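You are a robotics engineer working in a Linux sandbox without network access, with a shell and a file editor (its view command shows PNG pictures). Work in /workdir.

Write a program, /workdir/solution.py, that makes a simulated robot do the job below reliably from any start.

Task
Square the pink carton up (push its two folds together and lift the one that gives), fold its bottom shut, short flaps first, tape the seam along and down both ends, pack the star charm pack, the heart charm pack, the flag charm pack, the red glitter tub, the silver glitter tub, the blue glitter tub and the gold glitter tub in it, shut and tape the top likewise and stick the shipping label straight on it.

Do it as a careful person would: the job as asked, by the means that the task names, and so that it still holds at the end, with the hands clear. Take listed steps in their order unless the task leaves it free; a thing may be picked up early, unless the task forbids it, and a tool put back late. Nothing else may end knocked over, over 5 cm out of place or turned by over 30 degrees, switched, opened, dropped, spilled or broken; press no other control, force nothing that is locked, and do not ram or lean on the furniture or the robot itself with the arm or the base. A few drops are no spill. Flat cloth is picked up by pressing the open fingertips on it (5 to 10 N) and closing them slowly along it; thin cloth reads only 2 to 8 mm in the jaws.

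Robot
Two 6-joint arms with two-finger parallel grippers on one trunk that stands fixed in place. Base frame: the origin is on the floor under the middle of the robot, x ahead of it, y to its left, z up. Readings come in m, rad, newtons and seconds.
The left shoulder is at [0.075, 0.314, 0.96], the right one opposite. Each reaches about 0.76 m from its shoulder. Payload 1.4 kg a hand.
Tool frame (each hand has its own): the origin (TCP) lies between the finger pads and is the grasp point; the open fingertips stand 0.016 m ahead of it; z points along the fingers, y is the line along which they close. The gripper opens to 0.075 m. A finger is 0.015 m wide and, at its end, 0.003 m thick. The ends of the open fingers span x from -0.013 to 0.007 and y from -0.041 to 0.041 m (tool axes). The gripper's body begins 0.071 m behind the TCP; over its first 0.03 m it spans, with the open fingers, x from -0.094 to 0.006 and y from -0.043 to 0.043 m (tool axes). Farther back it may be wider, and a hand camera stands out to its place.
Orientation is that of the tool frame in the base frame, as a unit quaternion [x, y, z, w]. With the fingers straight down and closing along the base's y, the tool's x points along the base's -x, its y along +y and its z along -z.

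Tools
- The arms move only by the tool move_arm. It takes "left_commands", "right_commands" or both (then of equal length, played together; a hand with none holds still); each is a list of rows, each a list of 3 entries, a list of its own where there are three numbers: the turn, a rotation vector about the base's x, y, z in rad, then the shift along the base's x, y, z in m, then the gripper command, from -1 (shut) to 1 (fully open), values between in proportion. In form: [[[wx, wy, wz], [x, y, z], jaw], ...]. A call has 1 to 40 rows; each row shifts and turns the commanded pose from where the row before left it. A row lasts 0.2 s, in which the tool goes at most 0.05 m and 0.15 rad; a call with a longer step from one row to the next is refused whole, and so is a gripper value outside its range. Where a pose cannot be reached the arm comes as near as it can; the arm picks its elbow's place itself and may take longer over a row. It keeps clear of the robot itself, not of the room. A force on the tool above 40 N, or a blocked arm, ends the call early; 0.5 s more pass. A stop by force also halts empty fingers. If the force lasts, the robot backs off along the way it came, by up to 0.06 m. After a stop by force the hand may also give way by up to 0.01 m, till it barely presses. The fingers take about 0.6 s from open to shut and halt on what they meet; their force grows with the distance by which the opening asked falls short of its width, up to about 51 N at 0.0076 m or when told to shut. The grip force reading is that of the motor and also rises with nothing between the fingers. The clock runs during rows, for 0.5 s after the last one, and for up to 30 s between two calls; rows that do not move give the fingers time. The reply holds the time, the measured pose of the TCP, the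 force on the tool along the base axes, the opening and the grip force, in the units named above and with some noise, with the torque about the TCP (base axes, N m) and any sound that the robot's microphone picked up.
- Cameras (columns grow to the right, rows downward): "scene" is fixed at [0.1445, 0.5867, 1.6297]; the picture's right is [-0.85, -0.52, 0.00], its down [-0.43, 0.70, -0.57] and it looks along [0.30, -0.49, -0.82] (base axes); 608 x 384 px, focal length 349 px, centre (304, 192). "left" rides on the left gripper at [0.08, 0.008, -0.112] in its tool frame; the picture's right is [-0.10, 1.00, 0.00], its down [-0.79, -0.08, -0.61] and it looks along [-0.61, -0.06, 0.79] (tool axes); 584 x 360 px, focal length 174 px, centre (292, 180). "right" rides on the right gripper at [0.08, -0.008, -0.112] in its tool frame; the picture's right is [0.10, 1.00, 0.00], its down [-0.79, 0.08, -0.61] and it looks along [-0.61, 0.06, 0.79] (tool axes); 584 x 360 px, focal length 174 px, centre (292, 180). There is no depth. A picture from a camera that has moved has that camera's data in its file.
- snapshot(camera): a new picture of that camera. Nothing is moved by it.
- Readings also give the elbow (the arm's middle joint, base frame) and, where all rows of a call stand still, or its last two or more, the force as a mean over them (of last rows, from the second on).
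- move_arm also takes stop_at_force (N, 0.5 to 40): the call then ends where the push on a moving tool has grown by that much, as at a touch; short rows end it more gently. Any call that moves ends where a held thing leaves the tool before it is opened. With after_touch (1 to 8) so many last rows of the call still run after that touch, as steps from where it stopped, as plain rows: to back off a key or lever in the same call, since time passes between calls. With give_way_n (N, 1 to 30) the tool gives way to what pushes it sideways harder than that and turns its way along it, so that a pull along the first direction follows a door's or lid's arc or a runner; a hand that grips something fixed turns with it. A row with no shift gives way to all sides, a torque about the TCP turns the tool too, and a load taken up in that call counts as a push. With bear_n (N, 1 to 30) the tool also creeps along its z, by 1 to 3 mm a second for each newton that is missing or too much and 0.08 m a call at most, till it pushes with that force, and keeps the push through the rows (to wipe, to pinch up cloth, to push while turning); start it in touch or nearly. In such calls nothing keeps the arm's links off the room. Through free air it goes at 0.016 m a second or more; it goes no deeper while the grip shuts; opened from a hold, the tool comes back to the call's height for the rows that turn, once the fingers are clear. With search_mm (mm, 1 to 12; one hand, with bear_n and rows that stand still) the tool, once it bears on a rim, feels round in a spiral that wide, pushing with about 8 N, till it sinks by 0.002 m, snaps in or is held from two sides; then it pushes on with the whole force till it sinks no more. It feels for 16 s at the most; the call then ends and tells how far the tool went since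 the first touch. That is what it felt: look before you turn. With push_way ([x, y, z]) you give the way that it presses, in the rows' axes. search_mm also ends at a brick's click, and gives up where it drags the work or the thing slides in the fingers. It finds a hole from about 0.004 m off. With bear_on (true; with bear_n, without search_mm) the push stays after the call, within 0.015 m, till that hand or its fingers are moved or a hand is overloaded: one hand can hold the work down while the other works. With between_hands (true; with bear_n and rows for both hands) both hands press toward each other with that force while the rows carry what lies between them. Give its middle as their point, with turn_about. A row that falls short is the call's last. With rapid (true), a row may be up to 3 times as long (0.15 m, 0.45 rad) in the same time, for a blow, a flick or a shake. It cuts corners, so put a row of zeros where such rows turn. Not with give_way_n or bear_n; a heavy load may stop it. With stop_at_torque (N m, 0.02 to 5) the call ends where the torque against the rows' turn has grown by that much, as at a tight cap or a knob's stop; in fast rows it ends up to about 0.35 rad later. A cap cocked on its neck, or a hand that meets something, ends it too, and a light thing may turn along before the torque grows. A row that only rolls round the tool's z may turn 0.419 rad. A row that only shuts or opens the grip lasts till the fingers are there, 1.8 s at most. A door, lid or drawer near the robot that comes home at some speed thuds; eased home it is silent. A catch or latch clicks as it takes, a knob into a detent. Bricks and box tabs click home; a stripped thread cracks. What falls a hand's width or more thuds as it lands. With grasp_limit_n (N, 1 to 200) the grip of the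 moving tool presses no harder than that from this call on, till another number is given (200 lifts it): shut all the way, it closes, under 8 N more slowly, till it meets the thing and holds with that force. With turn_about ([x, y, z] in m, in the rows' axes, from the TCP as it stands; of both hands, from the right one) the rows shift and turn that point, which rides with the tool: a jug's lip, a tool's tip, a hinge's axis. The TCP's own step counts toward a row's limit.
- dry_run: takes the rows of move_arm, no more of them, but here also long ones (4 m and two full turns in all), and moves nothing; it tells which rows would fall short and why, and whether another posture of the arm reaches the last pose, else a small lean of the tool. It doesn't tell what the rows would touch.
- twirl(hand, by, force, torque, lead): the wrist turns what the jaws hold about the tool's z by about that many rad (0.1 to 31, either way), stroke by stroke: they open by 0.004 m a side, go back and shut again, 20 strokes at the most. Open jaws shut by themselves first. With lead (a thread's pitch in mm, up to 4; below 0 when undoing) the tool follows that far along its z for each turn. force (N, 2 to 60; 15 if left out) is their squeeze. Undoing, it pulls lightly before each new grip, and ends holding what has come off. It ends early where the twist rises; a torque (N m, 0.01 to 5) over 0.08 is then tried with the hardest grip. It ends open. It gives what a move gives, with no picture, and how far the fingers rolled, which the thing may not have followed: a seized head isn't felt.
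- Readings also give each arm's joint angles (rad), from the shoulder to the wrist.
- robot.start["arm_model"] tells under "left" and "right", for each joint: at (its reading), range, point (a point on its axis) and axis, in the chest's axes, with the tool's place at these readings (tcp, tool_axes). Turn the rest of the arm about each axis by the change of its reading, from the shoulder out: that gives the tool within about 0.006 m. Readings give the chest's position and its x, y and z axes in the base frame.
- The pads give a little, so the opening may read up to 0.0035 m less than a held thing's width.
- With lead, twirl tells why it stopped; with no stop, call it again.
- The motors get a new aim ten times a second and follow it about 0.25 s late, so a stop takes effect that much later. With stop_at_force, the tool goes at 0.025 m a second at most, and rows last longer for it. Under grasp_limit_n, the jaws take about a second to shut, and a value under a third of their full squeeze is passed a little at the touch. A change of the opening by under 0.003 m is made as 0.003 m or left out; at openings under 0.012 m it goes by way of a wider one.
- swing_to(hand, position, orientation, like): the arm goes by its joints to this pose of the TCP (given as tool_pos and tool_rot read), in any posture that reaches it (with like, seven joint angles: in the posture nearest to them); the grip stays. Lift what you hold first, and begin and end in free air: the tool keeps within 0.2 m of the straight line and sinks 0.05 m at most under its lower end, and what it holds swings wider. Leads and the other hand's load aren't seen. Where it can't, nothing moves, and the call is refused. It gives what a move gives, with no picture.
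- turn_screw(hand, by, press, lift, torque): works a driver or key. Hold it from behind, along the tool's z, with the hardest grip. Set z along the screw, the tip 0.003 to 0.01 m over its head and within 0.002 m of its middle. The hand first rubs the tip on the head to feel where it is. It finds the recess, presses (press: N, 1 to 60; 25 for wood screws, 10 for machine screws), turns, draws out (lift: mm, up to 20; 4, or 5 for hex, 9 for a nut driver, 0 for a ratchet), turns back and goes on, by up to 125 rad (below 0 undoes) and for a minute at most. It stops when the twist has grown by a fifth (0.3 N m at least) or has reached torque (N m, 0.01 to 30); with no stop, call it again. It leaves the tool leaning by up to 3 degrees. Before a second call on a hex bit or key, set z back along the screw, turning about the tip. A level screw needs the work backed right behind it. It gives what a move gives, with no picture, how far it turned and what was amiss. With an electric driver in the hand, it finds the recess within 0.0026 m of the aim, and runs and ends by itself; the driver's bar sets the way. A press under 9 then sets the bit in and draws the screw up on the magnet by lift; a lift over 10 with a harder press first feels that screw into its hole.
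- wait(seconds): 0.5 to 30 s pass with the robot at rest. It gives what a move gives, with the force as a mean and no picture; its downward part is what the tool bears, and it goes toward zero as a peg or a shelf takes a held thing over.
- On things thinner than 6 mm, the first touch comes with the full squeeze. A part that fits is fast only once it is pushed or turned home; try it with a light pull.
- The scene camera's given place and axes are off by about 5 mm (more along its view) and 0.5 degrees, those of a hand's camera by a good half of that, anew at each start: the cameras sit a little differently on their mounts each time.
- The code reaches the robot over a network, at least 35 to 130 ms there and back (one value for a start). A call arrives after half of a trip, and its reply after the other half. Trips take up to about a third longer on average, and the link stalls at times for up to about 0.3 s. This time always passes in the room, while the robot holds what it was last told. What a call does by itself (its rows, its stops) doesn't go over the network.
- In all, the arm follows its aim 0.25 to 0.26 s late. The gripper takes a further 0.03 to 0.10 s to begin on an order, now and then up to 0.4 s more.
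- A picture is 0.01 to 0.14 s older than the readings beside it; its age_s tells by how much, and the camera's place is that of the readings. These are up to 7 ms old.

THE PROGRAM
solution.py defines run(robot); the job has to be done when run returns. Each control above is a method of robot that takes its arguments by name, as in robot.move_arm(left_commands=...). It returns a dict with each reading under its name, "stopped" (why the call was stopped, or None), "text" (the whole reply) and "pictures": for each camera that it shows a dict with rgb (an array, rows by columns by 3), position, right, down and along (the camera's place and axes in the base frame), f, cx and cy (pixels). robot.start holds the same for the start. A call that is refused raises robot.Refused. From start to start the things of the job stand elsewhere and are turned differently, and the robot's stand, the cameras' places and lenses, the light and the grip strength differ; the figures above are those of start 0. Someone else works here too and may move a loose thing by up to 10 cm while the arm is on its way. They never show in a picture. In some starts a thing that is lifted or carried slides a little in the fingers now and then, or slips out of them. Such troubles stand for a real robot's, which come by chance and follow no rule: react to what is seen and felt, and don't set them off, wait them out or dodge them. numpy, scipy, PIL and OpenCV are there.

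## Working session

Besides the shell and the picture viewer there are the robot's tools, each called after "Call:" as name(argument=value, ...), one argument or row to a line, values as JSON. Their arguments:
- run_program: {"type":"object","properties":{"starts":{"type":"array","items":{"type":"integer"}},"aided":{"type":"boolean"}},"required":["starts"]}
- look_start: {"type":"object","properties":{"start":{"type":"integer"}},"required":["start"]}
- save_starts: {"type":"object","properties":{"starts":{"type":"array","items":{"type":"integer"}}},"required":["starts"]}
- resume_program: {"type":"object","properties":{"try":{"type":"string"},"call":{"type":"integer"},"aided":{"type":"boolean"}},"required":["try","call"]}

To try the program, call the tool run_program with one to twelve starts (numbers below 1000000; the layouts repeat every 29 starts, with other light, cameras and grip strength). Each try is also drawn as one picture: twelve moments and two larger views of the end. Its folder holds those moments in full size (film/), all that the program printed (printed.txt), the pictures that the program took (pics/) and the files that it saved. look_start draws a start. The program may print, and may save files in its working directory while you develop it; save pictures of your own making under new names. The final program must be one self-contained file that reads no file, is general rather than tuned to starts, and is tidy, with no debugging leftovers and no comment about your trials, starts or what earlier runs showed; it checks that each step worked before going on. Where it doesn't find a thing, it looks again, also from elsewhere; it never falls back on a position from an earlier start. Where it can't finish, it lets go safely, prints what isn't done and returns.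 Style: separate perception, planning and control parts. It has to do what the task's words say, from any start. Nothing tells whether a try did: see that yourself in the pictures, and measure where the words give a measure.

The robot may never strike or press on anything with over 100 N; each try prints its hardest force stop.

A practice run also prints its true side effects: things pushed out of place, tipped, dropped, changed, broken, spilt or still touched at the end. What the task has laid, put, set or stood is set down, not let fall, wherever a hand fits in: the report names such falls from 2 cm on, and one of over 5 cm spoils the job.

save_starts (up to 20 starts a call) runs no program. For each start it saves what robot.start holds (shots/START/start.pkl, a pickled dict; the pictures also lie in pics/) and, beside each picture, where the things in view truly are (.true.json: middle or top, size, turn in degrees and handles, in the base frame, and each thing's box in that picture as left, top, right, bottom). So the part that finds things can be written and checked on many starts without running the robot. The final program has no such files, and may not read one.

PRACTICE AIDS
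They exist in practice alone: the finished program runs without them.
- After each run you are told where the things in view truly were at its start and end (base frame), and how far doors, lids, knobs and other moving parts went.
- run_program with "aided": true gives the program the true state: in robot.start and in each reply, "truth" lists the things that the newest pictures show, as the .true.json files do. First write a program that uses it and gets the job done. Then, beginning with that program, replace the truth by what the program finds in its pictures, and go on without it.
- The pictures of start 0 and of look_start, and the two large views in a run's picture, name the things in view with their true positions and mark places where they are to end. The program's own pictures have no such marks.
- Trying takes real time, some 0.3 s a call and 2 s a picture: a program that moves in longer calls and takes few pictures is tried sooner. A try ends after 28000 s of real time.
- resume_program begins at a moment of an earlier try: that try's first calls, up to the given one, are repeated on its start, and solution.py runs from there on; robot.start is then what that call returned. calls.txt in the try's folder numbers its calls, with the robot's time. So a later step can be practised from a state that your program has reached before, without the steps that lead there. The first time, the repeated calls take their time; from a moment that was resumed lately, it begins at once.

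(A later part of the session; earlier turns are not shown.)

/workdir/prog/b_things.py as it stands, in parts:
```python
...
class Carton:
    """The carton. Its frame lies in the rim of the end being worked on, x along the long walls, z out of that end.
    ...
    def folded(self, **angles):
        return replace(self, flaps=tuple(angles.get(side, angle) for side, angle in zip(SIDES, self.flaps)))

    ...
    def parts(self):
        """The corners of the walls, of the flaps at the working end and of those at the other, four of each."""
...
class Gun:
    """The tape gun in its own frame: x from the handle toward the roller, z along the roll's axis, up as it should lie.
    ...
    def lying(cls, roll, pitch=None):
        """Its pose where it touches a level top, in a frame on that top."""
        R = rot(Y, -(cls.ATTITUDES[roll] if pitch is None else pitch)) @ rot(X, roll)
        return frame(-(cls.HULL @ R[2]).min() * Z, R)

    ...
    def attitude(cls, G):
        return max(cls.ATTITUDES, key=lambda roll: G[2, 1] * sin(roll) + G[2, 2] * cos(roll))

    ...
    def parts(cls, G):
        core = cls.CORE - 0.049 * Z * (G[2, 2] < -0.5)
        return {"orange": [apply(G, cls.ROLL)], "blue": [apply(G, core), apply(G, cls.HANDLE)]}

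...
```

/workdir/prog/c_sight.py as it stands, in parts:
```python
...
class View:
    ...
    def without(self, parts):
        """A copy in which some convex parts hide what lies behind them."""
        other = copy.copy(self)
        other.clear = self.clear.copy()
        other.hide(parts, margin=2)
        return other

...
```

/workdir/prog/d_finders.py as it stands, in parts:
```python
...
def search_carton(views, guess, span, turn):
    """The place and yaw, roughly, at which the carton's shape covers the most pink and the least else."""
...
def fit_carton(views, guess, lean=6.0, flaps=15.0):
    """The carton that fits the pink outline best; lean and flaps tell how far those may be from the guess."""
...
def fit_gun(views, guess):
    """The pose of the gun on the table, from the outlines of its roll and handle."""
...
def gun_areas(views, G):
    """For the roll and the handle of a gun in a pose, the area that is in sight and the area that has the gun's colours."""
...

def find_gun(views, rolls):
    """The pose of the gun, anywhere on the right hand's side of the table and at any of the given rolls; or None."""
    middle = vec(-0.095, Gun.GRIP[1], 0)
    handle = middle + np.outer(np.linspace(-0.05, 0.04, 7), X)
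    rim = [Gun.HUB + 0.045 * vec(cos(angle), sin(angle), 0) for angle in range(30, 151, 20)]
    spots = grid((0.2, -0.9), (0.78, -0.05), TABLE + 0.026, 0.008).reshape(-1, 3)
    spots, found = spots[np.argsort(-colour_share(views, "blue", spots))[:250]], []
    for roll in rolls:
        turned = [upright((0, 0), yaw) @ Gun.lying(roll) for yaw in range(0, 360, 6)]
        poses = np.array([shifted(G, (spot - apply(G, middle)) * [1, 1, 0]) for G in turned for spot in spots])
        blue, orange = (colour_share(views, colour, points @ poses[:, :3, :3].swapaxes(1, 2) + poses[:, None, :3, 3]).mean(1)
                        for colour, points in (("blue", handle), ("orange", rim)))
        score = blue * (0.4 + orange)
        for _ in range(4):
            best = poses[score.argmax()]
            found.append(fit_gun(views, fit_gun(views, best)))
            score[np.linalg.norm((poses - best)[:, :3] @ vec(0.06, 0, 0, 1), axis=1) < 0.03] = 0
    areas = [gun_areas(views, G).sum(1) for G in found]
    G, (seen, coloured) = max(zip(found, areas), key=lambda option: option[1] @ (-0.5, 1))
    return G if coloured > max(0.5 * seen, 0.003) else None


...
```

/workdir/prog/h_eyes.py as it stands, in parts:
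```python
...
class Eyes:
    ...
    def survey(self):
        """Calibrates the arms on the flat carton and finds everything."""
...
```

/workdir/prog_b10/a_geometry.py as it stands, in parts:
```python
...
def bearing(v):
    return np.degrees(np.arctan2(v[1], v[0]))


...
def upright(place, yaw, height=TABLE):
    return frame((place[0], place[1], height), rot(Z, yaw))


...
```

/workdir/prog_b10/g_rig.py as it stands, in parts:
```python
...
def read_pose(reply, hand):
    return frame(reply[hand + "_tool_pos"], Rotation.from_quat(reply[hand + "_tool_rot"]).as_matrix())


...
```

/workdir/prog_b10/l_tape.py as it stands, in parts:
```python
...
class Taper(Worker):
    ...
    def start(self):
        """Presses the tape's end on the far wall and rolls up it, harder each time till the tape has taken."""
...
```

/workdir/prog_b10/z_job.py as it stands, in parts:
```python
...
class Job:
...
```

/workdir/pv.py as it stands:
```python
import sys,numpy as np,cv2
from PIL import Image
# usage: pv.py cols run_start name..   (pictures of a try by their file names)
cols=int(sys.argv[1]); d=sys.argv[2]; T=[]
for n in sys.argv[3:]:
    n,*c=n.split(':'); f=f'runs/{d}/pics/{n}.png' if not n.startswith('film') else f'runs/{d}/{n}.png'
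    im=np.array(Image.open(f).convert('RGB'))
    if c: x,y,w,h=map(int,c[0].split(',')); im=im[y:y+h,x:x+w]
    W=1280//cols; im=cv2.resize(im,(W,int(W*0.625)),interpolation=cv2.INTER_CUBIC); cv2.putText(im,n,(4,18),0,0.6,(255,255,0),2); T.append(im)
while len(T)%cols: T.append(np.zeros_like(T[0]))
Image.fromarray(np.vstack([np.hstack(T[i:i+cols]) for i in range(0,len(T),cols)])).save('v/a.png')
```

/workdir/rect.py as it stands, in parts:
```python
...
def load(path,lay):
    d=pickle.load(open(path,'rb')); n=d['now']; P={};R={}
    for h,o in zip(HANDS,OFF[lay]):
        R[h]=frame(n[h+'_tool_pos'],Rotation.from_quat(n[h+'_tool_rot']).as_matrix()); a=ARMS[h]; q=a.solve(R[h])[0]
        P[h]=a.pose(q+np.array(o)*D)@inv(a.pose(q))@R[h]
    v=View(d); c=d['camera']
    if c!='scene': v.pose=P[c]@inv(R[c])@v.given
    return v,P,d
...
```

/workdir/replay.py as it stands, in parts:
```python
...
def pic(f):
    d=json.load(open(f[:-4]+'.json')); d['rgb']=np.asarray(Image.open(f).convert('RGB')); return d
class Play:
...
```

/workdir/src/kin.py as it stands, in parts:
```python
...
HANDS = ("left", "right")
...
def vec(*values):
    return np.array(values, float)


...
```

```bash
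cd /workdir && sed -n 1,75p prog/h_eyes.py; sed -n 195,245p prog/d_finders.py; grep -n "def parts" -A14 prog/b_things.py; cat t93.py | head -40; nproc; grep -n "lost\|gun" runs/080_start174/printed.txt | head -30
```

```text
from g_rig import *

# ---------------------------------------------------------------------------------------------------------------------
# Looking: moving the cameras to where they can see, and keeping the scene up to date
# ---------------------------------------------------------------------------------------------------------------------

LABEL_AREA = (0.45, -0.2), (0.85, 0.35)


class Eyes:
    def __init__(self, rig, optics):
        self.rig, self.optics, self.scene, self.latest = rig, optics, None, []

    def view(self, camera, hide_loads=True):
        arms = np.vstack([self.rig.spheres(hand, hide_loads) for hand in HANDS if hand != camera])
        return self.optics.view(camera, self.rig.snapshot(camera), self.rig.opening(camera) if camera in HANDS else 0, arms)

    def tour(self, hand, poses, solids):
        views = []
        for T in poses:
            self.rig.travel({hand: T}, solids, OPEN)
            views.append(self.view(hand))
        self.rig.travel({hand: REST[hand]}, solids)
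        return views

    def survey(self):
        """Calibrates the arms on the flat carton and finds everything."""
        self.rig.travel(REST, UNSURVEYED, OPEN)
        views = [self.view("scene")]
        for hand, above in zip(HANDS, (OVER_GOODS, OVER_GUN)):
            views += self.tour(hand, [ARMS[hand].pose(vec(*q)) for q in CALIBRATION[hand]] + above, UNSURVEYED)
        guess = search_carton(views[:1], Carton(vec(0.45, -0.18), -90, 88, standing=False), 0.18, 30)
        carton, agreement = self.optics.calibrate(views, fit_carton(views[:1], guess, 0, 0)[0])
        expect(agreement > 0.7, "the flat carton is not found")
        self.rig.set_biases(self.optics.biases)
        gun = find_gun(views, [0])
        expect(gun is not None, "the tape gun is not found")
        label, score = find_thing(views, LABEL, *LABEL_AREA)
        expect(score > 0.7, "the shipping label is not found")
        front, side = table_edges(views)
        goods = find_goods(views, GOODS, front, [label.place])
        known = [carton.solid(), *Gun.solids(gun), *feeder(label), *(thing.solid() for thing in goods.values())]
        self.scene = Scene(carton, goods, gun, gun, label, front, side, find_clutter(views, front, side, known) + feeder(label))

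    def carton(self, guess, hands=HANDS, lean=6.0, loose=()):
        """Looks at the carton with the fixed camera and from the given hands, which go to where they see it well.

        `loose` names the flaps whose angles are to be measured.
        """
        scene = self.scene
        scene.carton, scene.becoming = guess, (scene.carton, *scene.becoming)[:4]
        self.rig.travel({hand: vantage(hand, guess, scene.solids()) for hand in hands}, scene.solids())
        views = self.latest = [self.view(camera) for camera in ("scene", *hands)]
        doubts = [12 if side in loose else 2 for side in SIDES]
        carton, fit = fit_carton(views, guess, lean, doubts)
        if fit.agreement < 0.75:
            other = fit_carton(views, search_carton(views, guess, 0.12, 30), lean, doubts)
            carton, fit = max((carton, fit), other, key=lambda found: found[1].count)
        for again in (True, False):
            fitted, carton = carton, carton.folded(**{side: flap_angle(views, carton, side, guess.angle(side)) for side in loose})
            if not again or max(abs(np.subtract(carton.flaps, fitted.flaps))) < 9:
                break
            carton, fit = fit_carton(views, carton, lean, 2)
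        expect(fit.agreement > 0.45, "the carton is not seen as it should be")
        scene.carton, scene.becoming = carton, ()
        self.follow_goods()
        return carton

    def carton_anew(self, hands):
        """Finds the carton wherever it has got to, in whichever of its possible shapes."""
        scene = self.scene
        self.rig.travel({hand: REST[hand] for hand in hands}, scene.solids() + [shape.solid() for shape in scene.becoming])
        views = [self.view(camera) for camera in ("scene", *hands)]
        best, fit = best_carton(views, (scene.carton, *scene.becoming))
        if fit.agreement < 0.7 and best.standing and not best.floored:

def past_plate(views, G):
    """The views without what the gun's side plate hides in them."""
    return [view.without([apply(G, Gun.PLATE)]) if apply(inv(G), view.pose[:3, 3])[2] < Gun.PLATE[0, 2] else view for view in views]


def fit_gun(views, guess):
    """The pose of the gun on the table, from the outlines of its roll and handle."""
    def pose(x):
        return frame(guess[:3, 3] + x[:3], matrix(x[3:]) @ guess[:3, :3])

    slack = 1e-4 if Gun.attitude(guess) == 0 else 0.02
    prior, poses = spread(0.012, 0.012, 1e-4, slack, slack, 0.12), [view.pose for view in views]
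    return pose(fit_outline(lambda x: (Gun.parts(pose(x)), poses), np.zeros(6), prior, past_plate(views, guess), (14, 9, 6, 4, 3)).values)


def gun_areas(views, G):
    """For the roll and the handle of a gun in a pose, the area that is in sight and the area that has the gun's colours."""
    areas = np.full((2, 2), 1e-9)
    for view in past_plate(views, G):
        local, coloured = inv(view.pose) @ G, np.maximum(view.layer("orange")[0], view.layer("blue")[0])
        for sums, part in zip(areas.T, (Gun.ROLL, Gun.HANDLE)):
            mask = view.silhouette([apply(local, part)]) * view.clear
            sums += vec(mask.sum(), (mask * coloured).sum()) * (local[2, 3] / view.f) ** 2
    return areas


def gun_near(views, guess):
    """The pose of the gun if views show it about where it is thought to lie, else None."""
    G = fit_gun(views, fit_gun(views, guess))
    seen, coloured = gun_areas(views, G)
    return G if (coloured > seen * (0.4, 0.7)).all() and seen.min() > 1.5e-4 else None


def gun_in_hand(view, guess):
    """The pose of the gun in the fingers, between which it may have slid and turned, from its roll's core; or None."""
    def pose(x):
        return guess @ frame(Gun.GRIP) @ twist(x) @ frame(-Gun.GRIP)

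    fit = fit_outline(lambda x: ({"deep blue": [apply(pose(x), Gun.CORE)]}, [view.pose]), np.zeros(6),
                      spread(0.008, 0.002, 0.003, 1e-3, 0.04, 1e-3), [view], (40, 30, 20, 14, 9, 6, 4, 3))
    return pose(fit.values) if fit.agreement > 0.5 else None


def colour_share(views, colour, points):
    """For each of the points, the share of the views that show a colour there, among those that see it."""
    pixels = [view.project(points) for view in views]
    seen = np.array([sample(view.clear, at) > 0.99 for view, at in zip(views, pixels)])
    return (seen * [sample(view.layer(colour)[0], at) for view, at in zip(views, pixels)]).sum(0) / (seen.sum(0) + 0.3)


113:    def parts(self):
114-        """The corners of the walls, of the flaps at the working end and of those at the other, four of each."""
115-        walls, upper, lower, whole = [], [], [], self.frame()
116-        for side, angle in zip(SIDES, self.flaps):
117-            hinge = whole @ self.hinge(side)
118-            half, height = (LONG / 2, WALL) if side in ("left", "right") else (SHORT / 2, WALL - 0.008)
119-            flap = block((SLOT - half, -BOARD / 2, 0), (half - SLOT, BOARD / 2, FLAP))
120-            walls.append(apply(hinge, block((-half, -BOARD / 2, -height), (half, BOARD / 2, 0))))
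121-            upper.append(apply(hinge @ frame(R=rot(X, angle)), flap))
122-            lower.append(apply(hinge @ frame(-height * Z, rot(X, 90 if self.floored else 180)), flap))
123-        return walls + upper + lower
124-
125-    def upper_face(self):
126-        """The faces that are up while the carton lies flat."""
127-        return [part[[2, 3, 6, 7]] for part in self.parts()[::2]]
--
240:    def parts(cls, G):
241-        core = cls.CORE - 0.049 * Z * (G[2, 2] < -0.5)
242-        return {"orange": [apply(G, cls.ROLL)], "blue": [apply(G, core), apply(G, cls.HANDLE)]}
243-
244-    @classmethod
245-    def spheres(cls, G):
246-        return np.column_stack([apply(G, cls.BALLS[:, :3]), cls.BALLS[:, 3]])
247-
248-    @staticmethod
249-    def solids(G):
250-        """Its roll, its nose and its handle."""
251-        return [Solid(G, (-0.016, -0.04, -0.029), (0.088, 0.063, 0.029)), Solid(G, (0.08, -0.063, -0.029), (0.154, 0, 0.029)),
252-                Solid(G, (-0.153, -0.029, -0.029), (0.0, -0.005, 0.017))]
from dry import *
F=frame(R=rot(Z,180)); s=world(27)
for place,yaw in (((.542,-.231),-35),((.5,-.26),-41),((.4,-.3),-41),((.45,-.22),-60),((.4,-.18),-85),((.33,-.18),-85),((.5,-.2),-90)):
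    c=Carton(vec(*place),yaw,0.0,standing=False).folded(left=12,near=86,far=66); P=upper_flap_grip(c); goal=s.stood(c); E=[standing_grip(goal,17,0.03,0.055),standing_grip(goal,15,0,0.005)]
    print(place,yaw,[[round(room('right',T@f),2) for T in (*P,shifted(P[2],0.1*Z),*E)] for f in (np.eye(4),F)],ARMS['right'].solve(P[0])[0],ARMS['right'].solve(P[0]@F)[0],ARMS['right'].solve(E[0])[0])
print(Arm.LIMITS if hasattr(Arm,'LIMITS') else '')
2
3:[379] gun (443,-460,790) y127 a-90 true (443,-460,789) y128.0 t90
4:   drag (65,47) [408] gun (535,-430,769) y101 a0 true (535,-430,769) y102.0 t0
8:[481] gun (498,-331,769) y108 a0 true (475,-355,789) y139.0 t90
9:[505] gun (473,-357,790) y139 a-90 true (475,-355,789) y139.0 t90
11:Trying again to x: the tape gun has fallen over.
12:[537] gun (493,-333,769) y111 a0 true (475,-355,789) y139.0 t90
13:[561] gun (473,-358,790) y139 a-90 true (475,-355,789) y139.0 t90
15:Trying again to x: the tape gun has fallen over.
16:[592] gun (495,-332,769) y110 a0 true (475,-355,789) y139.0 t90
17:[616] gun (473,-358,790) y139 a-90 true (475,-355,789) y139.0 t90
19:Giving up: the tape gun has fallen over. Not done: x; x; put.
```

```bash
cd /workdir && cat replay.py | head -50; ls runs/080_start174 runs/080_start174/pics | head -80; cat probe80.py | head -70
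```

```text
"""python3 replay.py RUN_startS ..: redo the survey from a run's pictures, store the scene as world S"""
import sys,glob,json,pickle,os
sys.path.insert(0,'/workdir/prog')
from PIL import Image
from z_job import *
np.set_printoptions(precision=3,suppress=True,linewidth=220)
def pic(f):
    d=json.load(open(f[:-4]+'.json')); d['rgb']=np.asarray(Image.open(f).convert('RGB')); return d
class Play:
    class Refused(Exception): pass
    def __init__(s,run):
        n=int(run.split('start')[-1]); s.files=sorted(glob.glob(f'/workdir/runs/{run}/pics/*.png'))
        s.start=pickle.load(open(f'/workdir/shots/{n}/start.pkl','rb')); s.files=[f for f in s.files if '/000_' not in f]
        s.now={k:v for k,v in s.start.items() if k!='pictures'}; s.T={h:read_pose(s.now,h) for h in HANDS}
    def put(s):
        for h in HANDS: s.now[h+'_tool_pos']=s.T[h][:3,3].tolist(); s.now[h+'_tool_rot']=Rotation.from_matrix(s.T[h][:3,:3]).as_quat().tolist()
        s.now['stopped']=None; return dict(s.now)
    def move_arm(s,**k):
        for key,rows in k.items():
            h=key[:-9]
            for w,d,j in rows: s.T[h]=frame(s.T[h][:3,3]+d,matrix(w)@s.T[h][:3,:3]); s.now[h+'_width']=(j+1)*0.0375
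        return s.put()
    def swing_to(s,hand,position,orientation): s.T[hand]=frame(position,Rotation.from_quat(orientation).as_matrix()); return s.put()
    def snapshot(s,camera):
        f=s.files.pop(0); assert camera in f,(camera,f); return {'pictures':{camera:pic(f)}}
if __name__=='__main__':
    W=pickle.load(open('/workdir/worlds.pkl','rb'))
    for run in sys.argv[1:]:
        for h in HANDS: ARMS[h].base=Arm(h).base
        job=Job(Play(run)); job.eyes.survey(); sc=job.eyes.scene; n=int(run.split('start')[-1]); W[n]=sc
        print(n,sc.carton.place,round(sc.carton.yaw),'front',round(sc.front,3),'label',sc.label.place,round(sc.label.yaw),[(k.name[:4],t.place,round(t.yaw)) for k,t in sc.goods.items()],len(sc.clutter))
    pickle.dump(W,open('/workdir/worlds.pkl','wb'))
runs/080_start174:
calls.txt
film
film.png
pics
printed.txt
solution.py

runs/080_start174/pics:
000_left.json
000_left.png
000_right.json
000_right.png
000_scene.json
000_scene.png
004_scene.json
004_scene.png
007_left.json
007_left.png
009_left.json
009_left.png
012_left.json
012_left.png
014_left.json
014_left.png
017_left.json
017_left.png
019_left.json
019_left.png
022_left.json
022_left.png
025_left.json
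025_left.png
027_left.json
027_left.png
029_left.json
029_left.png
033_right.json
033_right.png
036_right.json
036_right.png
038_right.json
038_right.png
041_right.json
041_right.png
044_right.json
044_right.png
046_right.json
046_right.png
049_right.json
049_right.png
051_right.json
051_right.png
054_right.json
054_right.png
058_right.json
058_right.png
073_right.json
073_right.png
077_left.json
077_left.png
091_left.json
091_left.png
094_left.json
094_left.png
108_left.json
108_left.png
111_left.json
111_left.png
125_left.json
125_left.png
129_scene.json
129_scene.png
130_left.json
130_left.png
131_right.json
131_right.png
157_scene.json
157_scene.png
158_left.json
import sys,os
sys.path.insert(0,'/workdir')
from dev import *
PLAN={172:[('erect',0.95)],187:[('',0),('erect',0.7),('ready',0.4)],199:[('',0),('erect',0.85),('ready',0.6)],174:[('erect',0.9),('ready',0.2),('erect',0.6)],
      179:[('ready',0.35),('erect',0.9),('erect',0.75)],183:[('ready',0.75),('erect',0.95),('ready',0.15)],201:[('erect',0.9),('ready',0.5),('erect',0.5)],207:[('erect',0.95),('ready',0.3),('erect',0.8)]}
def run(robot,n=None,hook=None):
    plan=PLAN[n or startno()]
    P=Proxy(robot); job=Job(P); rig=job.rig; gunner=job.gunner; st={'drop':None}
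    if hook: hook(job)
    def say(tag): print(f"[{rig.now['time']:.0f}] {tag}",flush=True)
    def true():
        g=P.truth.get('blue tape gun',{}); return f"true {I(g.get('centre',[0]),1e3)} y{g.get('yaw')} t{g.get('tilt')}"
    move=rig.move
    def moved(legs,**k):
        if st['drop'] and traceback.extract_stack()[-2].name=='travel':
            way,share,st['drop']=legs['right'],st['drop'],None; move({'right':way[:max(1,round(share*len(way)))]})
            say('DROP'); move({'right':0.3},hold=2); move({'right':SHUT},hold=2); raise Trouble('forced')
        move(legs,**k)
    rig.move=moved
    lost=job.eyes.lost_gun
    def lost_gun():
        G=lost(); say(f"gun {I(G[:3,3],1e3)} y{bearing(G[:,0]):.0f} a{Gun.attitude(G)} {true()}"); return G
    job.eyes.lost_gun=lost_gun
    over=h_eyes.overhead
    def overhead(place,solids):
        hand,T=over(place,solids)
        if room(hand,T)<=0.05: say(f'overhead far {I(place,1e3)}')
        return hand,T
    h_eyes.overhead=overhead
    for name in ('swing','drag','tip'):
        def wrapped(*a,name=name,f=getattr(gunner,name)):
            print('  ',name,I((a[1]-a[0])[:2,3],1e3) if name=='drag' else '',end=' '); f(*a)
        setattr(gunner,name,wrapped)
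    anew=job.eyes.carton_anew
    def carton_anew(hands):
        anew(hands)
        if not job.eyes.scene.carton.standing: say('lying '+show(job.eyes.scene.carton)+' '+told(P.fresh))
    job.eyes.carton_anew=carton_anew
    def trial(carry,share):
        first=[1]
        def step():
            scene=job.eyes.scene
            if gunner.held is None:
                job.taper.go({"left": vantage("left", scene.carton, scene.solids())}); gunner.take_for_taping(scene.working_room())
            if first:
                first.pop(); ready=Seam(scene.carton).gun(Seam.READY)
                st['drop']=share if carry=='erect' else None; job.taper.go({"right": erecting(scene, gunner.berth, ready, gunner.held)})
                st['drop']=share or 0.5; job.taper.go({"right": ready @ gunner.held})
            say('RECOVERED')
        return step
    steps=job.steps(); steps=steps[:[w for w,_ in steps].index('tape the bottom')]
    steps+=[('x',trial(*p)) for p in plan]+[('put',lambda:gunner.put(gunner.berth))]
    job.steps=lambda:steps
    if (n or startno())==172:
        tuck=job.folder.tuck
        def peeking(legs,**k):
            moved(legs,**k)
            if any(f.name=='start_long_flap' for f in traceback.extract_stack()) and st.get('n',0)<26:
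                st['n']=st.get('n',0)+1; P.snapshot(camera='scene'); f=[f for f in traceback.extract_stack() if f.name in('tuck','start_long_flap')][-1]
                say(f"{f.lineno} l{I(rig.lag('left'),1e3)} r{I(rig.lag('right'),1e3)} {told(P.fresh)}")
        rig.move=peeking
    def init(e,why):
        Exception.__init__(e,why)
        if why!='forced': print(f'## c{P.n}',[f'{f.name}:{f.lineno}' for f in traceback.extract_stack() if '/prog/' in f.filename][2:7],flush=True)
    Trouble.__init__=init
    job.run()
    print('\n'*30)
```

```bash
cd /workdir && ls shots | tr '\n' ' '; for s in 174 183 207; do echo $s; ls runs/080_start$s/pics/*.png | xargs -n1 basename | tr '\n' ' ' | cut -c380-; echo; cat runs/080_start$s/printed.txt | head -22; done; sed -n '/^class Optics/,/^def /p' prog/d_finders.py; sed -n 40,76p prog/c_sight.py
```

```text
0 1 10 11 12 128 13 131 137 14 142 143 149 15 153 155 16 166 17 18 19 2 20 21 22 23 24 25 26 27 28 3 4 5 58 59 6 61 65 66 67 7 72 77 78 8 80 85 86 9 174
08_left.png 111_left.png 125_left.png 129_scene.png 130_left.png 131_right.png 157_scene.png 158_left.png 159_right.png 161_scene.png 162_right.png 173_scene.png 174_left.png 175_right.png 187_scene.png 188_left.png 189_right.png 201_scene.png 202_left.png 203_right.png 218_scene.png 219_left.png 220_right.png 223_scene.png 224_left.png 225_right.png 252_scene.png 253_left.png 254_right.png 273_scene.png 274_left.png 275_right.png 278_right.png 290_scene.png 291_left.png 292_right.png 294_scene.png 295_left.png 296_right.png 297_scene.png 299_right.png 301_right.png 303_right.png 306_right.png 317_scene.png 319_right.png 321_right.png 323_right.png 326_right.png 330_right.png 343_right.png 346_right.png 359_scene.png 360_left.png 361_right.png 363_scene.png 364_left.png 365_right.png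 366_scene.png 368_right.png 370_right.png 372_right.png 375_right.png 379_right.png 380_scene.png 382_right.png 384_right.png 386_right.png 389_right.png 394_scene.png 395_left.png 396_right.png 398_scene.png 399_left.png 400_right.png 401_scene.png 403_right.png 405_right.png 407_right.png 410_right.png 413_right.png 414_scene.png 416_right.png 418_right.png 420_right.png 423_right.png 427_scene.png 428_left.png 429_right.png 431_scene.png 432_left.png 433_right.png 434_scene.png 436_right.png 438_right.png 440_right.png 443_right.png 446_right.png 447_scene.png 449_right.png 451_right.png 453_right.png 456_right.png 

[350] DROP
Trying again to x: forced.
[379] gun (443,-460,790) y127 a-90 true (443,-460,789) y128.0 t90
   drag (65,47) [408] gun (535,-430,769) y101 a0 true (535,-430,769) y102.0 t0
[441] RECOVERED
[449] DROP
Trying again to x: forced.
[481] gun (498,-331,769) y108 a0 true (475,-355,789) y139.0 t90
[505] gun (473,-357,790) y139 a-90 true (475,-355,789) y139.0 t90
## c354 ['recover:80', 'retrieve:362', 'lay_aside:315', 'carry_to:297', 'take:222']
Trying again to x: the tape gun has fallen over.
[537] gun (493,-333,769) y111 a0 true (475,-355,789) y139.0 t90
[561] gun (473,-358,790) y139 a-90 true (475,-355,789) y139.0 t90
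## c387 ['recover:80', 'retrieve:362', 'lay_aside:315', 'carry_to:297', 'take:222']
Trying again to x: the tape gun has fallen over.
[592] gun (495,-332,769) y110 a0 true (475,-355,789) y139.0 t90
[616] gun (473,-358,790) y139 a-90 true (475,-355,789) y139.0 t90
## c420 ['recover:80', 'retrieve:362', 'lay_aside:315', 'carry_to:297', 'take:222']
Giving up: the tape gun has fallen over. Not done: x; x; put.



183
08_left.png 112_left.png 125_left.png 129_scene.png 130_left.png 131_right.png 158_scene.png 159_left.png 160_right.png 162_scene.png 163_right.png 174_scene.png 175_left.png 176_right.png 188_scene.png 189_left.png 190_right.png 202_scene.png 203_left.png 204_right.png 219_scene.png 220_left.png 221_right.png 224_scene.png 225_left.png 226_right.png 253_scene.png 254_left.png 255_right.png 274_scene.png 275_left.png 276_right.png 279_right.png 292_scene.png 293_left.png 294_right.png 296_scene.png 297_left.png 298_right.png 299_scene.png 301_right.png 303_right.png 305_right.png 308_right.png 319_scene.png 321_right.png 323_right.png 325_right.png 328_right.png 342_scene.png 344_right.png 346_right.png 348_right.png 351_right.png 354_right.png 368_scene.png 370_right.png 372_right.png 374_right.png 377_right.png 380_right.png 394_scene.png 396_right.png 398_right.png 400_right.png 403_right.png 406_right.png 420_right.png 423_right.png 435_scene.png 436_left.png 437_right.png 439_scene.png 440_left.png 441_right.png 442_scene.png 444_right.png 446_right.png 448_right.png 451_right.png 454_right.png 455_scene.png 457_right.png 459_right.png 461_right.png 464_right.png 473_scene.png 474_left.png 475_right.png 477_scene.png 478_left.png 479_right.png 482_right.png 483_scene.png 485_right.png 487_right.png 489_right.png 492_right.png 495_right.png 496_scene.png 498_right.png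 500_right.png 502_right.png 505_right.png 514_scene.png 515_left.png 516_right.png 518_scene.png 519_left.png 520_right.png 523_right.png 525_right.png 

[376] DROP
      ! {'heard': 'thud'}
Trying again to x: forced.
[408] gun (638,-503,790) y97 a-90 true (641,-501,789) y96.0 t90
   drag (-79,-9) [440] gun (584,-499,767) y106 a180 true (587,-500,767) y105.0 t176
   swing  [474] gun (546,-484,767) y25 a180 true (547,-485,767) y24.0 t176
   tip  [520] gun (539,-508,790) y-10 a-90 true (539,-509,789) y-11.0 t90
   tip  [560] gun (548,-486,769) y-37 a0 true (548,-485,769) y-38.0 t0
[598] RECOVERED
[603] DROP
Trying again to x: forced.
[634] gun (476,-319,769) y111 a0 true (461,-337,789) y134.0 t90
[660] gun (478,-315,769) y109 a0 true (461,-337,789) y134.0 t90
      ! {'stopped': 'stopped in row 2 (right hand): the force on the tool passed its limit at 59 N (the readings are from after the stop); the commanded pose is now the measured 
## c430 ['recover:80', 'retrieve:362', 'lay_aside:315', 'carry_to:297', 'take:230']
Trying again to x: the arm was stopped: stopped in row 2 (right hand): the force on the tool passed its limit at 59 N (the readings are from after the stop); the commanded pose is now the measured one.
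[704] gun (461,-297,769) y109 a0 true (446,-319,789) y133.0 t90
[728] gun (459,-301,769) y111 a0 true (446,-319,789) y133.0 t90
      ! {'stopped': 'stopped in row 2 (right hand): the force on the tool passed its limit at 56 N (the readings are from after the stop); the commanded pose is now the measured 
## c471 ['take_for_taping:247', 'carry_to:297', 'take:230', 'descend:27', 'move:140']
Trying again to x: the arm was stopped: stopped in row 2 (right hand): the force on the tool passed its limit at 56 N (the readings are from after the stop); the commanded pose is now the measured one.
## c491 ['take_for_taping:247', 'carry_to:297', 'take:231', 'grip:45', 'expect:18']
207
_left.png 120_scene.png 121_left.png 122_right.png 125_scene.png 126_left.png 127_right.png 153_scene.png 154_left.png 155_right.png 157_scene.png 158_right.png 169_scene.png 170_left.png 171_right.png 183_scene.png 184_left.png 185_right.png 197_scene.png 198_left.png 199_right.png 214_scene.png 215_left.png 216_right.png 219_scene.png 220_left.png 221_right.png 247_scene.png 248_left.png 249_right.png 268_scene.png 269_left.png 270_right.png 273_right.png 287_right.png 289_right.png 301_scene.png 302_left.png 303_right.png 305_scene.png 306_left.png 307_right.png 308_scene.png 310_right.png 312_right.png 314_right.png 317_right.png 328_scene.png 330_right.png 332_right.png 334_right.png 337_right.png 348_scene.png 350_right.png 352_right.png 354_right.png 357_right.png 360_right.png 374_right.png 377_right.png 396_right.png 397_scene.png 399_right.png 401_right.png 403_right.png 406_right.png 410_scene.png 411_left.png 412_right.png 414_scene.png 415_left.png 416_right.png 419_right.png 420_scene.png 422_right.png 424_right.png 426_right.png 429_right.png 438_scene.png 439_left.png 440_right.png 442_scene.png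 443_left.png 444_right.png 447_right.png 448_scene.png 450_right.png 452_right.png 454_right.png 457_right.png 467_scene.png 468_left.png 469_right.png 471_scene.png 472_left.png 473_right.png 476_right.png 478_right.png 479_scene.png 481_right.png 483_right.png 485_right.png 488_right.png 491_right.png 492_scene.png 494_right.png 496_right.png 498_right.png 501_right.png 

[370] DROP
Trying again to x: forced.
[400] gun (491,-515,790) y105 a-90 true (496,-512,789) y105.0 t90
   drag (77,20) [430] gun (566,-506,769) y96 a0 true (567,-504,769) y98.0 t0
   drag (-120,0) [459] gun (442,-503,769) y101 a0 true (444,-502,769) y102.0 t0
[490] RECOVERED
[498] DROP
      ! {'right hand out of reach, approached as far as the arm can': "row 1 (row 1: the arm can't take that pose from this posture; short by 0.0 m and 0.105 rad)"}
## c350 ['go:19', 'travel:222', 'move:140', 'play:163']
Trying again to x: the arm was stopped: right hand out of reach, approached as far as the arm can.
[533] gun (477,-329,769) y104 a0 true (463,-348,789) y127.0 t90
[570] gun (477,-329,769) y104 a0 true (463,-348,789) y127.0 t90
      ! {'stopped': 'stopped in row 2 (right hand): the force on the tool passed its limit at 40 N (the readings are from after the stop); the commanded pose is now the measured 
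## c396 ['take_for_taping:247', 'carry_to:297', 'take:230', 'descend:25', 'track:185']
Trying again to x: the arm was stopped: stopped in row 2 (right hand): the force on the tool passed its limit at 40 N (the readings are from after the stop); the commanded pose is now the measured one.
[614] gun (481,-320,769) y100 a0 true (461,-346,789) y126.0 t90
      ! {'stopped': 'stopped in row 2 (right hand): the force on the tool passed its limit at 56 N (the readings are from after the stop); the commanded pose is now the measured 
## c424 ['take_for_taping:247', 'carry_to:297', 'take:230', 'descend:27', 'move:140']
Trying again to x: the arm was stopped: stopped in row 2 (right hand): the force on the tool passed its limit at 56 N (the readings are from after the stop); the commanded pose is now the measured one.
[660] gun (476,-301,769) y99 a0 true (455,-329,789) y126.0 t90
[683] gun (475,-303,769) y99 a0 true (455,-329,789) y126.0 t90
      ! {'stopped': 'stopped in row 2 (right hand): the force on the tool passed its limit at 40 N (the readings are from after the stop); the commanded pose is now the measured 
class Optics:
    """Knows where the cameras truly are, and turns pictures into views."""

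    # The readings are close to the truth in the middle of the work space; most of their error is in the wrist.
    MIDDLE = vec(0.05, 0.62, 1.52, 0.98, 1.53, 0.2)
    OFFSETS, OFFSET_SPREAD = vec(0, 0.009, 0.006, 0, 0, 0), vec(0.01, 0.007, 0.009, 0.045, 0.03, 0.045)

    def __init__(self, pictures, tools):
        self.given = {hand: inv(tools[hand]) @ camera_pose(pictures[hand]) for hand in HANDS}
        self.biases = {hand: self.bias(hand, np.r_[self.OFFSETS, np.zeros(9)]) for hand in HANDS}
        self.scene = np.eye(4)

    def bias(self, hand, values):
        arm = Arm(hand)
        error = arm.pose(self.MIDDLE + values[:6] + arm.sag(self.MIDDLE))[:3, 3] - arm.pose(self.MIDDLE)[:3, 3]
        return Bias(arm, self.given[hand] @ twist(values[9:]), values[:6], values[6:9] - error)

    def view(self, camera, picture, opening, arms):
        """`arms` are spheres round those parts of the robot that may be in the way."""
        view = View(camera, picture)
        self.place(view)
        view.hide_balls(arms)
        if camera in HANDS:
            view.hide(hand_parts(opening), view.pose @ inv(self.biases[camera].mount))
        return view

    def place(self, view):
        if view.camera in HANDS:
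            bias = self.biases[view.camera]
            view.pose = bias.true(view.given @ inv(self.given[view.camera])) @ bias.mount
        else:
            view.pose = view.given @ self.scene

    def fit_mount(self, hand, views):
        """The camera's place on the tool, from the outline of the open fingers."""
        bare = [view.above_row(205) for view in views if view.camera == hand]
        fingers = {"black": finger_parts(0.075)}
        return fit_outline(lambda x: (fingers, [self.given[hand] @ twist(x)] * len(bare)), np.zeros(6),
                           spread([0.003] * 3, [0.004] * 3), bare, (14, 7, 3, 2), (1e-5, 1e-5))

    def calibrate(self, views, carton):
        """Fits the errors of both arms and all cameras to many views of the flat carton."""
        start = [*carton.place, np.radians(carton.yaw), *np.zeros(6)]
        priors = [spread(0.02, 0.02, 0.05, 0.005, 0.005, 0.008, [0.009] * 3)]
        for hand in HANDS:
            mount = self.fit_mount(hand, views)
            start += [*self.OFFSETS, 0, 0, 0, *mount.values]
            priors += [spread(self.OFFSET_SPREAD, [0.0025] * 3), mount.covariance + spread([0.001] * 3, [0.005] * 3)]
        joints = {}
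        for view in views:
            if view.camera in HANDS:
                arm = self.biases[view.camera].arm
                q = arm.solve(view.given @ inv(self.given[view.camera]))[0]
                joints[view] = q + arm.sag(q)

        def model(x):
            self.biases = {hand: self.bias(hand, values) for hand, values in zip(HANDS, x[9:].reshape(2, 15))}
            self.scene, poses = twist(x[3:9]), []
            for view in views:
                bias = self.biases.get(view.camera)
                poses.append(shifted(bias.arm.pose(joints[view] + bias.offsets), bias.shift) @ bias.mount if bias
                             else view.given @ self.scene)
            return {"lit pink": replace(carton, place=x[:2], yaw=np.degrees(x[2])).upper_face()}, poses

        fit = fit_outline(model, np.array(start), block_diag(*priors), views, (30, 30, 20, 12, 7, 4, 3, 3))
        for view, pose in zip(views, model(fit.values)[1]):
            view.pose = pose
        return replace(carton, place=fit.values[:2], yaw=np.degrees(fit.values[2])), fit.agreement


def find_thing(views, kind, low, high, taken=(), base=TABLE):
    # Ranges of log(red / green) and log(blue / green), and a mix of the channels that steps across the colour's edge.
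    COLOURS = {"pink": ((0.15, 0.85), (-0.06, 0.35), (1.0, -1.8, 0.8)),
               "orange": ((0.3, 1.5), (-4.0, -0.55), (0.7, 0.3, -1.0)),
               "tape": ((0.2, 1.5), (-4.0, -0.25), (0.7, 0.3, -1.0)),
               "blue": ((-4.0, -0.25), (0.3, 3.0), (-1.0, 0.0, 1.0))}

    def __init__(self, camera, picture):
        self.camera, self.given = camera, camera_pose(picture)
        self.pose = self.given
        self.rgb = cv2.GaussianBlur(balanced(np.asarray(picture["rgb"], np.float32)), (0, 0), 0.6)
        self.f, self.centre = picture["f"], vec(picture["cx"] - 0.5, picture["cy"] - 0.5)
        self.clear = np.zeros(self.rgb.shape[:2], np.float32)
        self.clear[2:-2, 2:-2] = 1
        self.layers = {}

    def pixels(self, local):
        return local[..., :2] / np.maximum(local[..., 2:], 2e-3) * self.f + self.centre

    def project(self, points):
        return self.pixels(apply(inv(self.pose), points))

    def silhouette(self, parts):
        """The mask of convex parts, given in the camera's frame."""
        mask = np.zeros(self.rgb.shape[:2], np.uint8)
        for part in parts:
            if part[:, 2].max() > 0.01:
                hull = cv2.convexHull((self.pixels(part).clip(-2e4, 2e4) * 16).astype(np.int32))
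                cv2.fillConvexPoly(mask, hull, 1, shift=4)
        return mask

    def hide(self, parts, T=np.eye(4), margin=6):
        mask = self.silhouette([apply(inv(self.pose) @ T, part) for part in parts])
        self.clear[cv2.dilate(mask, np.ones((2 * margin + 1,) * 2, np.uint8)) > 0] = 0

    def hide_balls(self, spheres):
        self.hide([ball[:3] + ball[3] * BALL for ball in spheres if apply(inv(self.pose), ball[:3])[2] > ball[3]], margin=1)
```

```bash
cd /workdir && cat > t94.py <<'E'
import sys,glob,pickle,os,time
from replay import *
from multiprocessing import Pool
CASES={174:((359,360,361),(366,368,370,372,375,379),(475,-355,139)),183:((292,293,294),(394,396,398,400,403,406),(461,-337,134)),207:((301,302,303),(397,399,401,403,406),(463,-348,127))}
def one(n):
    run=f'080_start{n}'
    P=Play.__new__(Play); P.files=[f for f in sorted(glob.glob(f'/workdir/runs/{run}/pics/*.png')) if '/000_' not in f]
    P.start=pickle.load(open(f'/workdir/shots/{n%29}/start.pkl','rb')); P.now={k:v for k,v in P.start.items() if k!='pictures'}; P.T={h:read_pose(P.now,h) for h in HANDS}
    job=Job(P); job.eyes.survey(); op=job.eyes.optics
    def view(k):
        f=glob.glob(f'/workdir/runs/{run}/pics/{k:03d}_*.png')[0]; cam=f.split('_')[-1][:-4]
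        return op.view(cam,pic(f),0.075,np.zeros((0,4)))
    cv,gv,true=CASES[n]
    cv=[view(k) for k in cv]; gv=[view(k) for k in gv]
    guess=Carton(vec(0.45,-0.15),-33,0.0).folded(left=50,right=50,near=85,far=85)
    c,fit=fit_carton(cv,search_carton(cv,guess,0.12,30),2,[12,12,12,12])
    print(n,'carton',c.place,c.yaw,fit.agreement,flush=True)
    pickle.dump((gv,c,true),open(f'/tmp/g{n}.pkl','wb'))
    for tag,vs in (('plain',gv),('masked',[v.without(c.parts()) for v in gv])):
        G=find_gun(vs,Gun.ATTITUDES)
        print(n,tag,None if G is None else (G[:3,3],round(bearing(G[:,0])),Gun.attitude(G),gun_areas(vs,G).round(4).tolist()),true,flush=True)
with Pool(2) as p: p.map(one,CASES,1)
E
time OMP_NUM_THREADS=1 timeout 170 python3 t94.py; python3 pv.py 3 080_start174 366_scene 368_right 370_right 372_right 375_right 379_right
```

```text
183 carton [ 0.456 -0.132] -46.06279126045022 0.631578947368421
174 carton [ 0.466 -0.146] -38.12073524472542 0.8340807174887892
183 plain (array([ 0.548, -0.485,  0.769]), -38, 0, [[0.0484, 0.0414], [0.034, 0.035]]) (461, -337, 134)
174 plain (array([ 0.473, -0.357,  0.79 ]), 139, -90, [[0.0624, 0.0144], [0.0445, 0.0114]]) (475, -355, 139)
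183 masked (array([ 0.548, -0.485,  0.769]), -38, 0, [[0.0484, 0.0414], [0.034, 0.035]]) (461, -337, 134)
174 masked (array([ 0.473, -0.357,  0.79 ]), 139, -90, [[0.0528, 0.0141], [0.0363, 0.0114]]) (475, -355, 139)
207 carton [ 0.449 -0.147] -38.183348637944945 0.6015325670498084
207 plain (array([ 0.477, -0.329,  0.769]), 104, 0, [[0.0549, 0.0201], [0.0349, 0.0133]]) (463, -348, 127)
207 masked (array([ 0.476, -0.331,  0.769]), 104, 0, [[0.0368, 0.0199], [0.0216, 0.0133]]) (463, -348, 127)
real	1m5.006s
user	1m32.121s
sys	0m0.906s
```

View /workdir/v/a.png

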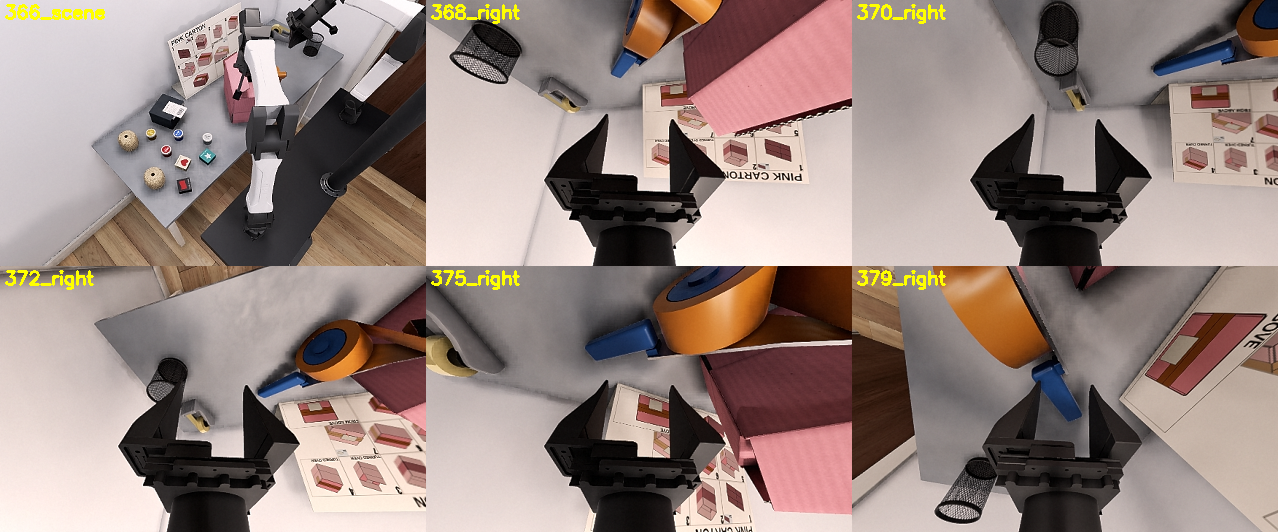

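```bash
cd /workdir && cat > t95.py <<'E'
from replay import *
from multiprocessing import Pool
import inspect,d_finders
src=inspect.getsource(d_finders.find_gun).replace("    G, (seen","    return found, areas\n    G, (seen")
exec(src.replace('def find_gun','def cands'))
def one(n):
    gv,c,true=pickle.load(open(f'/tmp/g{n}.pkl','rb'))
    if n==174: gv=gv[:5]
    out=[]
    G=upright((0,0),true[2])@Gun.lying(-90); G[:2,3]=vec(*true[:2])/1e3
    for tag,vs in (('plain',gv),('masked',[v.without(c.parts()) for v in gv])):
        F=fit_gun(vs,fit_gun(vs,G))
        for t,H in (('true',G),('truefit',F)):
            a=gun_areas(vs,H); out.append(f"{n} {tag} {t} {H[:3,3]} {bearing(H[:,0]):.0f} {a.round(4).tolist()} {a.sum(1)@(-.5,1):.4f}")
        if tag=='masked':
            for H,a in zip(*cands(vs,Gun.ATTITUDES)): out.append(f"   {H[:3,3]} y{bearing(H[:,0]):.0f} a{Gun.attitude(H)} {a.round(4)} {a@(-.5,1):.4f}")
    return '\n'.join(out)
with Pool(2) as p: print('\n'.join(p.map(one,(174,207),1)))
E
time OMP_NUM_THREADS=1 timeout 100 python3 t95.py; sed -n 205,240p prog/b_things.py; grep -n "^ROUND_GUN\|^OVER_GUN" -A3 prog/*.py; grep -n "def overhead" -A10 prog/*.py
```

```text
174 plain true [ 0.475 -0.355  0.79 ] 139 [[0.0525, 0.0123], [0.0372, 0.0092]] 0.0140
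174 plain truefit [ 0.472 -0.358  0.79 ] 139 [[0.0514, 0.0121], [0.0361, 0.0096]] 0.0140
174 masked true [ 0.475 -0.355  0.79 ] 139 [[0.042, 0.012], [0.0286, 0.0092]] 0.0108
174 masked truefit [ 0.472 -0.358  0.79 ] 139 [[0.0418, 0.0118], [0.028, 0.0096]] 0.0108
   [ 0.487 -0.312  0.769] y110 a0 [0.046 0.033] 0.0106
   [ 0.497 -0.311  0.769] y106 a0 [0.045 0.033] 0.0103
   [ 0.5   -0.345  0.769] y110 a0 [0.065 0.042] 0.0092
   [ 0.491 -0.303  0.769] y107 a0 [0.04 0.03] 0.0097
   [ 0.478 -0.342  0.767] y141 a180 [0.021 0.014] 0.0034
   [ 0.464 -0.322  0.767] y138 a180 [0.02  0.013] 0.0026
   [ 0.477 -0.343  0.767] y143 a180 [0.021 0.014] 0.0033
   [ 0.508 -0.323  0.767] y125 a180 [0.028 0.019] 0.0056
   [ 0.473 -0.345  0.79 ] y134 a-90 [0.05  0.035] 0.0100
   [ 0.484 -0.346  0.79 ] y130 a-90 [0.052 0.035] 0.0092
   [ 0.477 -0.322  0.79 ] y126 a-90 [0.038 0.026] 0.0072
   [ 0.472 -0.358  0.79 ] y139 a-90 [0.054 0.038] 0.0108
   [ 0.468 -0.353  0.786] y140 a90 [0.046 0.026] 0.0030
   [ 0.477 -0.334  0.786] y130 a90 [0.036 0.023] 0.0044
   [ 0.466 -0.363  0.786] y148 a90 [0.049 0.026] 0.0012
   [ 0.464 -0.338  0.786] y136 a90 [0.04  0.023] 0.0030
207 plain true [ 0.463 -0.348  0.79 ] 127 [[0.0535, 0.0167], [0.033, 0.0106]] 0.0085
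207 plain truefit [ 0.459 -0.351  0.79 ] 128 [[0.0527, 0.0166], [0.032, 0.0112]] 0.0086
207 masked true [ 0.463 -0.348  0.79 ] 127 [[0.0358, 0.0167], [0.0202, 0.0106]] 0.0045
207 masked truefit [ 0.458 -0.351  0.79 ] 128 [[0.0356, 0.0167], [0.0198, 0.0113]] 0.0049
   [ 0.476 -0.331  0.769] y104 a0 [0.057 0.035] 0.0065
   [ 0.475 -0.333  0.769] y105 a0 [0.058 0.035] 0.0061
   [ 0.474 -0.323  0.769] y104 a0 [0.052 0.032] 0.0059
   [ 0.516 -0.369  0.769] y82 a0 [0.087 0.035] -0.0088
   [ 0.468 -0.334  0.767] y129 a180 [0.027 0.014] 0.0003
   [ 0.475 -0.332  0.767] y125 a180 [0.029 0.015] 0.0004
   [ 0.468 -0.336  0.767] y128 a180 [0.028 0.014] 0.0002
   [ 0.494 -0.323  0.767] y114 a180 [0.034 0.02 ] 0.0025
   [ 0.458 -0.351  0.79 ] y128 a-90 [0.052 0.031] 0.0049
   [ 0.458 -0.351  0.79 ] y128 a-90 [0.052 0.031] 0.0049
   [ 0.458 -0.349  0.79 ] y127 a-90 [0.052 0.031] 0.0050
   [ 0.462 -0.345  0.79 ] y124 a-90 [0.049 0.031] 0.0059
   [ 0.469 -0.333  0.786] y119 a90 [0.034 0.022] 0.0047
   [ 0.459 -0.342  0.786] y125 a90 [0.037 0.022] 0.0039
   [ 0.476 -0.318  0.786] y113 a90 [0.031 0.018] 0.0027
   [ 0.459 -0.343  0.786] y126 a90 [0.037 0.022] 0.0038


class Gun:
    """The tape gun in its own frame: x from the handle toward the roller, z along the roll's axis, up as it should lie.

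    `ATTITUDES` gives its pitch for each roll about the handle at which it may come to rest after a fall. `TIPPING` gives
    the roll and pitch in which it is let go to get it nearer to lying right, and the roll at which it then rests.
    """

    WEIGHT, WIDTH, THICKNESS = 3.6, 0.023, 0.032
    HUB, ROLLER, BALANCE, GRIP = vec(0.038, 0.011, 0), vec(0.1435, -0.0525, 0), vec(0.03, 0, 0), vec(-0.055, -0.017, -0.006)
    BALLS = np.array([(0.036, 0.0115, 0, 0.058), (0.135, -0.045, 0, 0.034), (0.09, -0.02, 0, 0.04),
                      *[(x, -0.017, 0, 0.02) for x in (-0.05, -0.08, -0.11, -0.14)]])
    ROLL, CORE = drum(HUB, 0.054, -0.027, 0.023), drum(HUB, 0.0365, 0.0225, 0.0228)
    HANDLE = np.vstack([block((-0.152, -0.017 - y, -z), (-0.024, -0.017 + y, z)) for y, z in ((0.011, 0.01), (0.005, 0.016))])
    PLATE = np.array([(x, y, -0.029) for x, y in ((-0.035, -0.035), (-0.035, 0.022), (0.07, 0.022), (0.149, -0.049), (0.142, -0.061))])
    HULL = np.vstack([ROLL, HANDLE, PLATE, drum(ROLLER, 0.01, -0.027, 0.025)])
    ATTITUDES = {0: 0.0, 180: 4.0, -90: 21.5, 90: 6.7}
    TIPPING = {180: (-95, 6.0, -90), -90: (-40, 0.0, 0), 90: (40, 3.0, 0)}

    @classmethod
    def lying(cls, roll, pitch=None):
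        """Its pose where it touches a level top, in a frame on that top."""
        R = rot(Y, -(cls.ATTITUDES[roll] if pitch is None else pitch)) @ rot(X, roll)
        return frame(-(cls.HULL @ R[2]).min() * Z, R)

    @classmethod
    def attitude(cls, G):
        return max(cls.ATTITUDES, key=lambda roll: G[2, 1] * sin(roll) + G[2, 2] * cos(roll))

    @classmethod
    def on_edge(cls, G):
        return abs(cls.attitude(G)) == 90

    @classmethod
    def parts(cls, G):
prog/f_poses.py:18:OVER_GUN = [frame((x, -0.56, 0.95), pointing(-20, pitch)) for x, pitch in ((0.36, 8), (0.5, 24))]
prog/f_poses.py:19:ROUND_GUN = [frame((x, y, 0.99), pointing(yaw, 32)) for x, y, yaw in ((0.45, -0.34, -20), (0.4, -0.66, -15))]
prog/f_poses.py-20-UNSURVEYED = FURNITURE + [Solid(frame(), (0.2, -1, 0), (1, 1, 0.83)), Solid(frame(), (0.6, -0.6, 0), (1, 0.1, 1.05))]
prog/f_poses.py-21-HOVER = 0.07 * Z
prog/f_poses.py-22-BRUSHING = -0.6
prog/f_poses.py:137:def overhead(place, solids):
prog/f_poses.py-138-    """The hand, and its pose, that sees a place on the table best from nearly straight above."""
prog/f_poses.py-139-    options = [(hand, eye(vec(*place, TABLE), distance, pointing(-SIDE[hand] * yaw, pitch)))
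prog/f_poses.py-140-               for pitch, distance in ((12, 0.25), (22, 0.25), (32, 0.25), (42, 0.25), (48, 0.32))
prog/f_poses.py-141-               for hand in HANDS for yaw in (15, 45, -15, -35)]
prog/f_poses.py-142-    return max(options, key=lambda option: min(merit(option[0], option[1:], solids, 0.075), 0.6))
prog/f_poses.py-143-
prog/f_poses.py-144-
prog/f_poses.py-145-def over_carton(hand, carton, solids):
prog/f_poses.py-146-    """A pose from which a hand sees the floor of the open carton."""
prog/f_poses.py-147-    options = [eye(vec(*carton.place, TABLE), distance, pointing(-SIDE[hand] * yaw, pitch))
real	0m5.095s
user	0m8.537s
sys	0m0.267s
```

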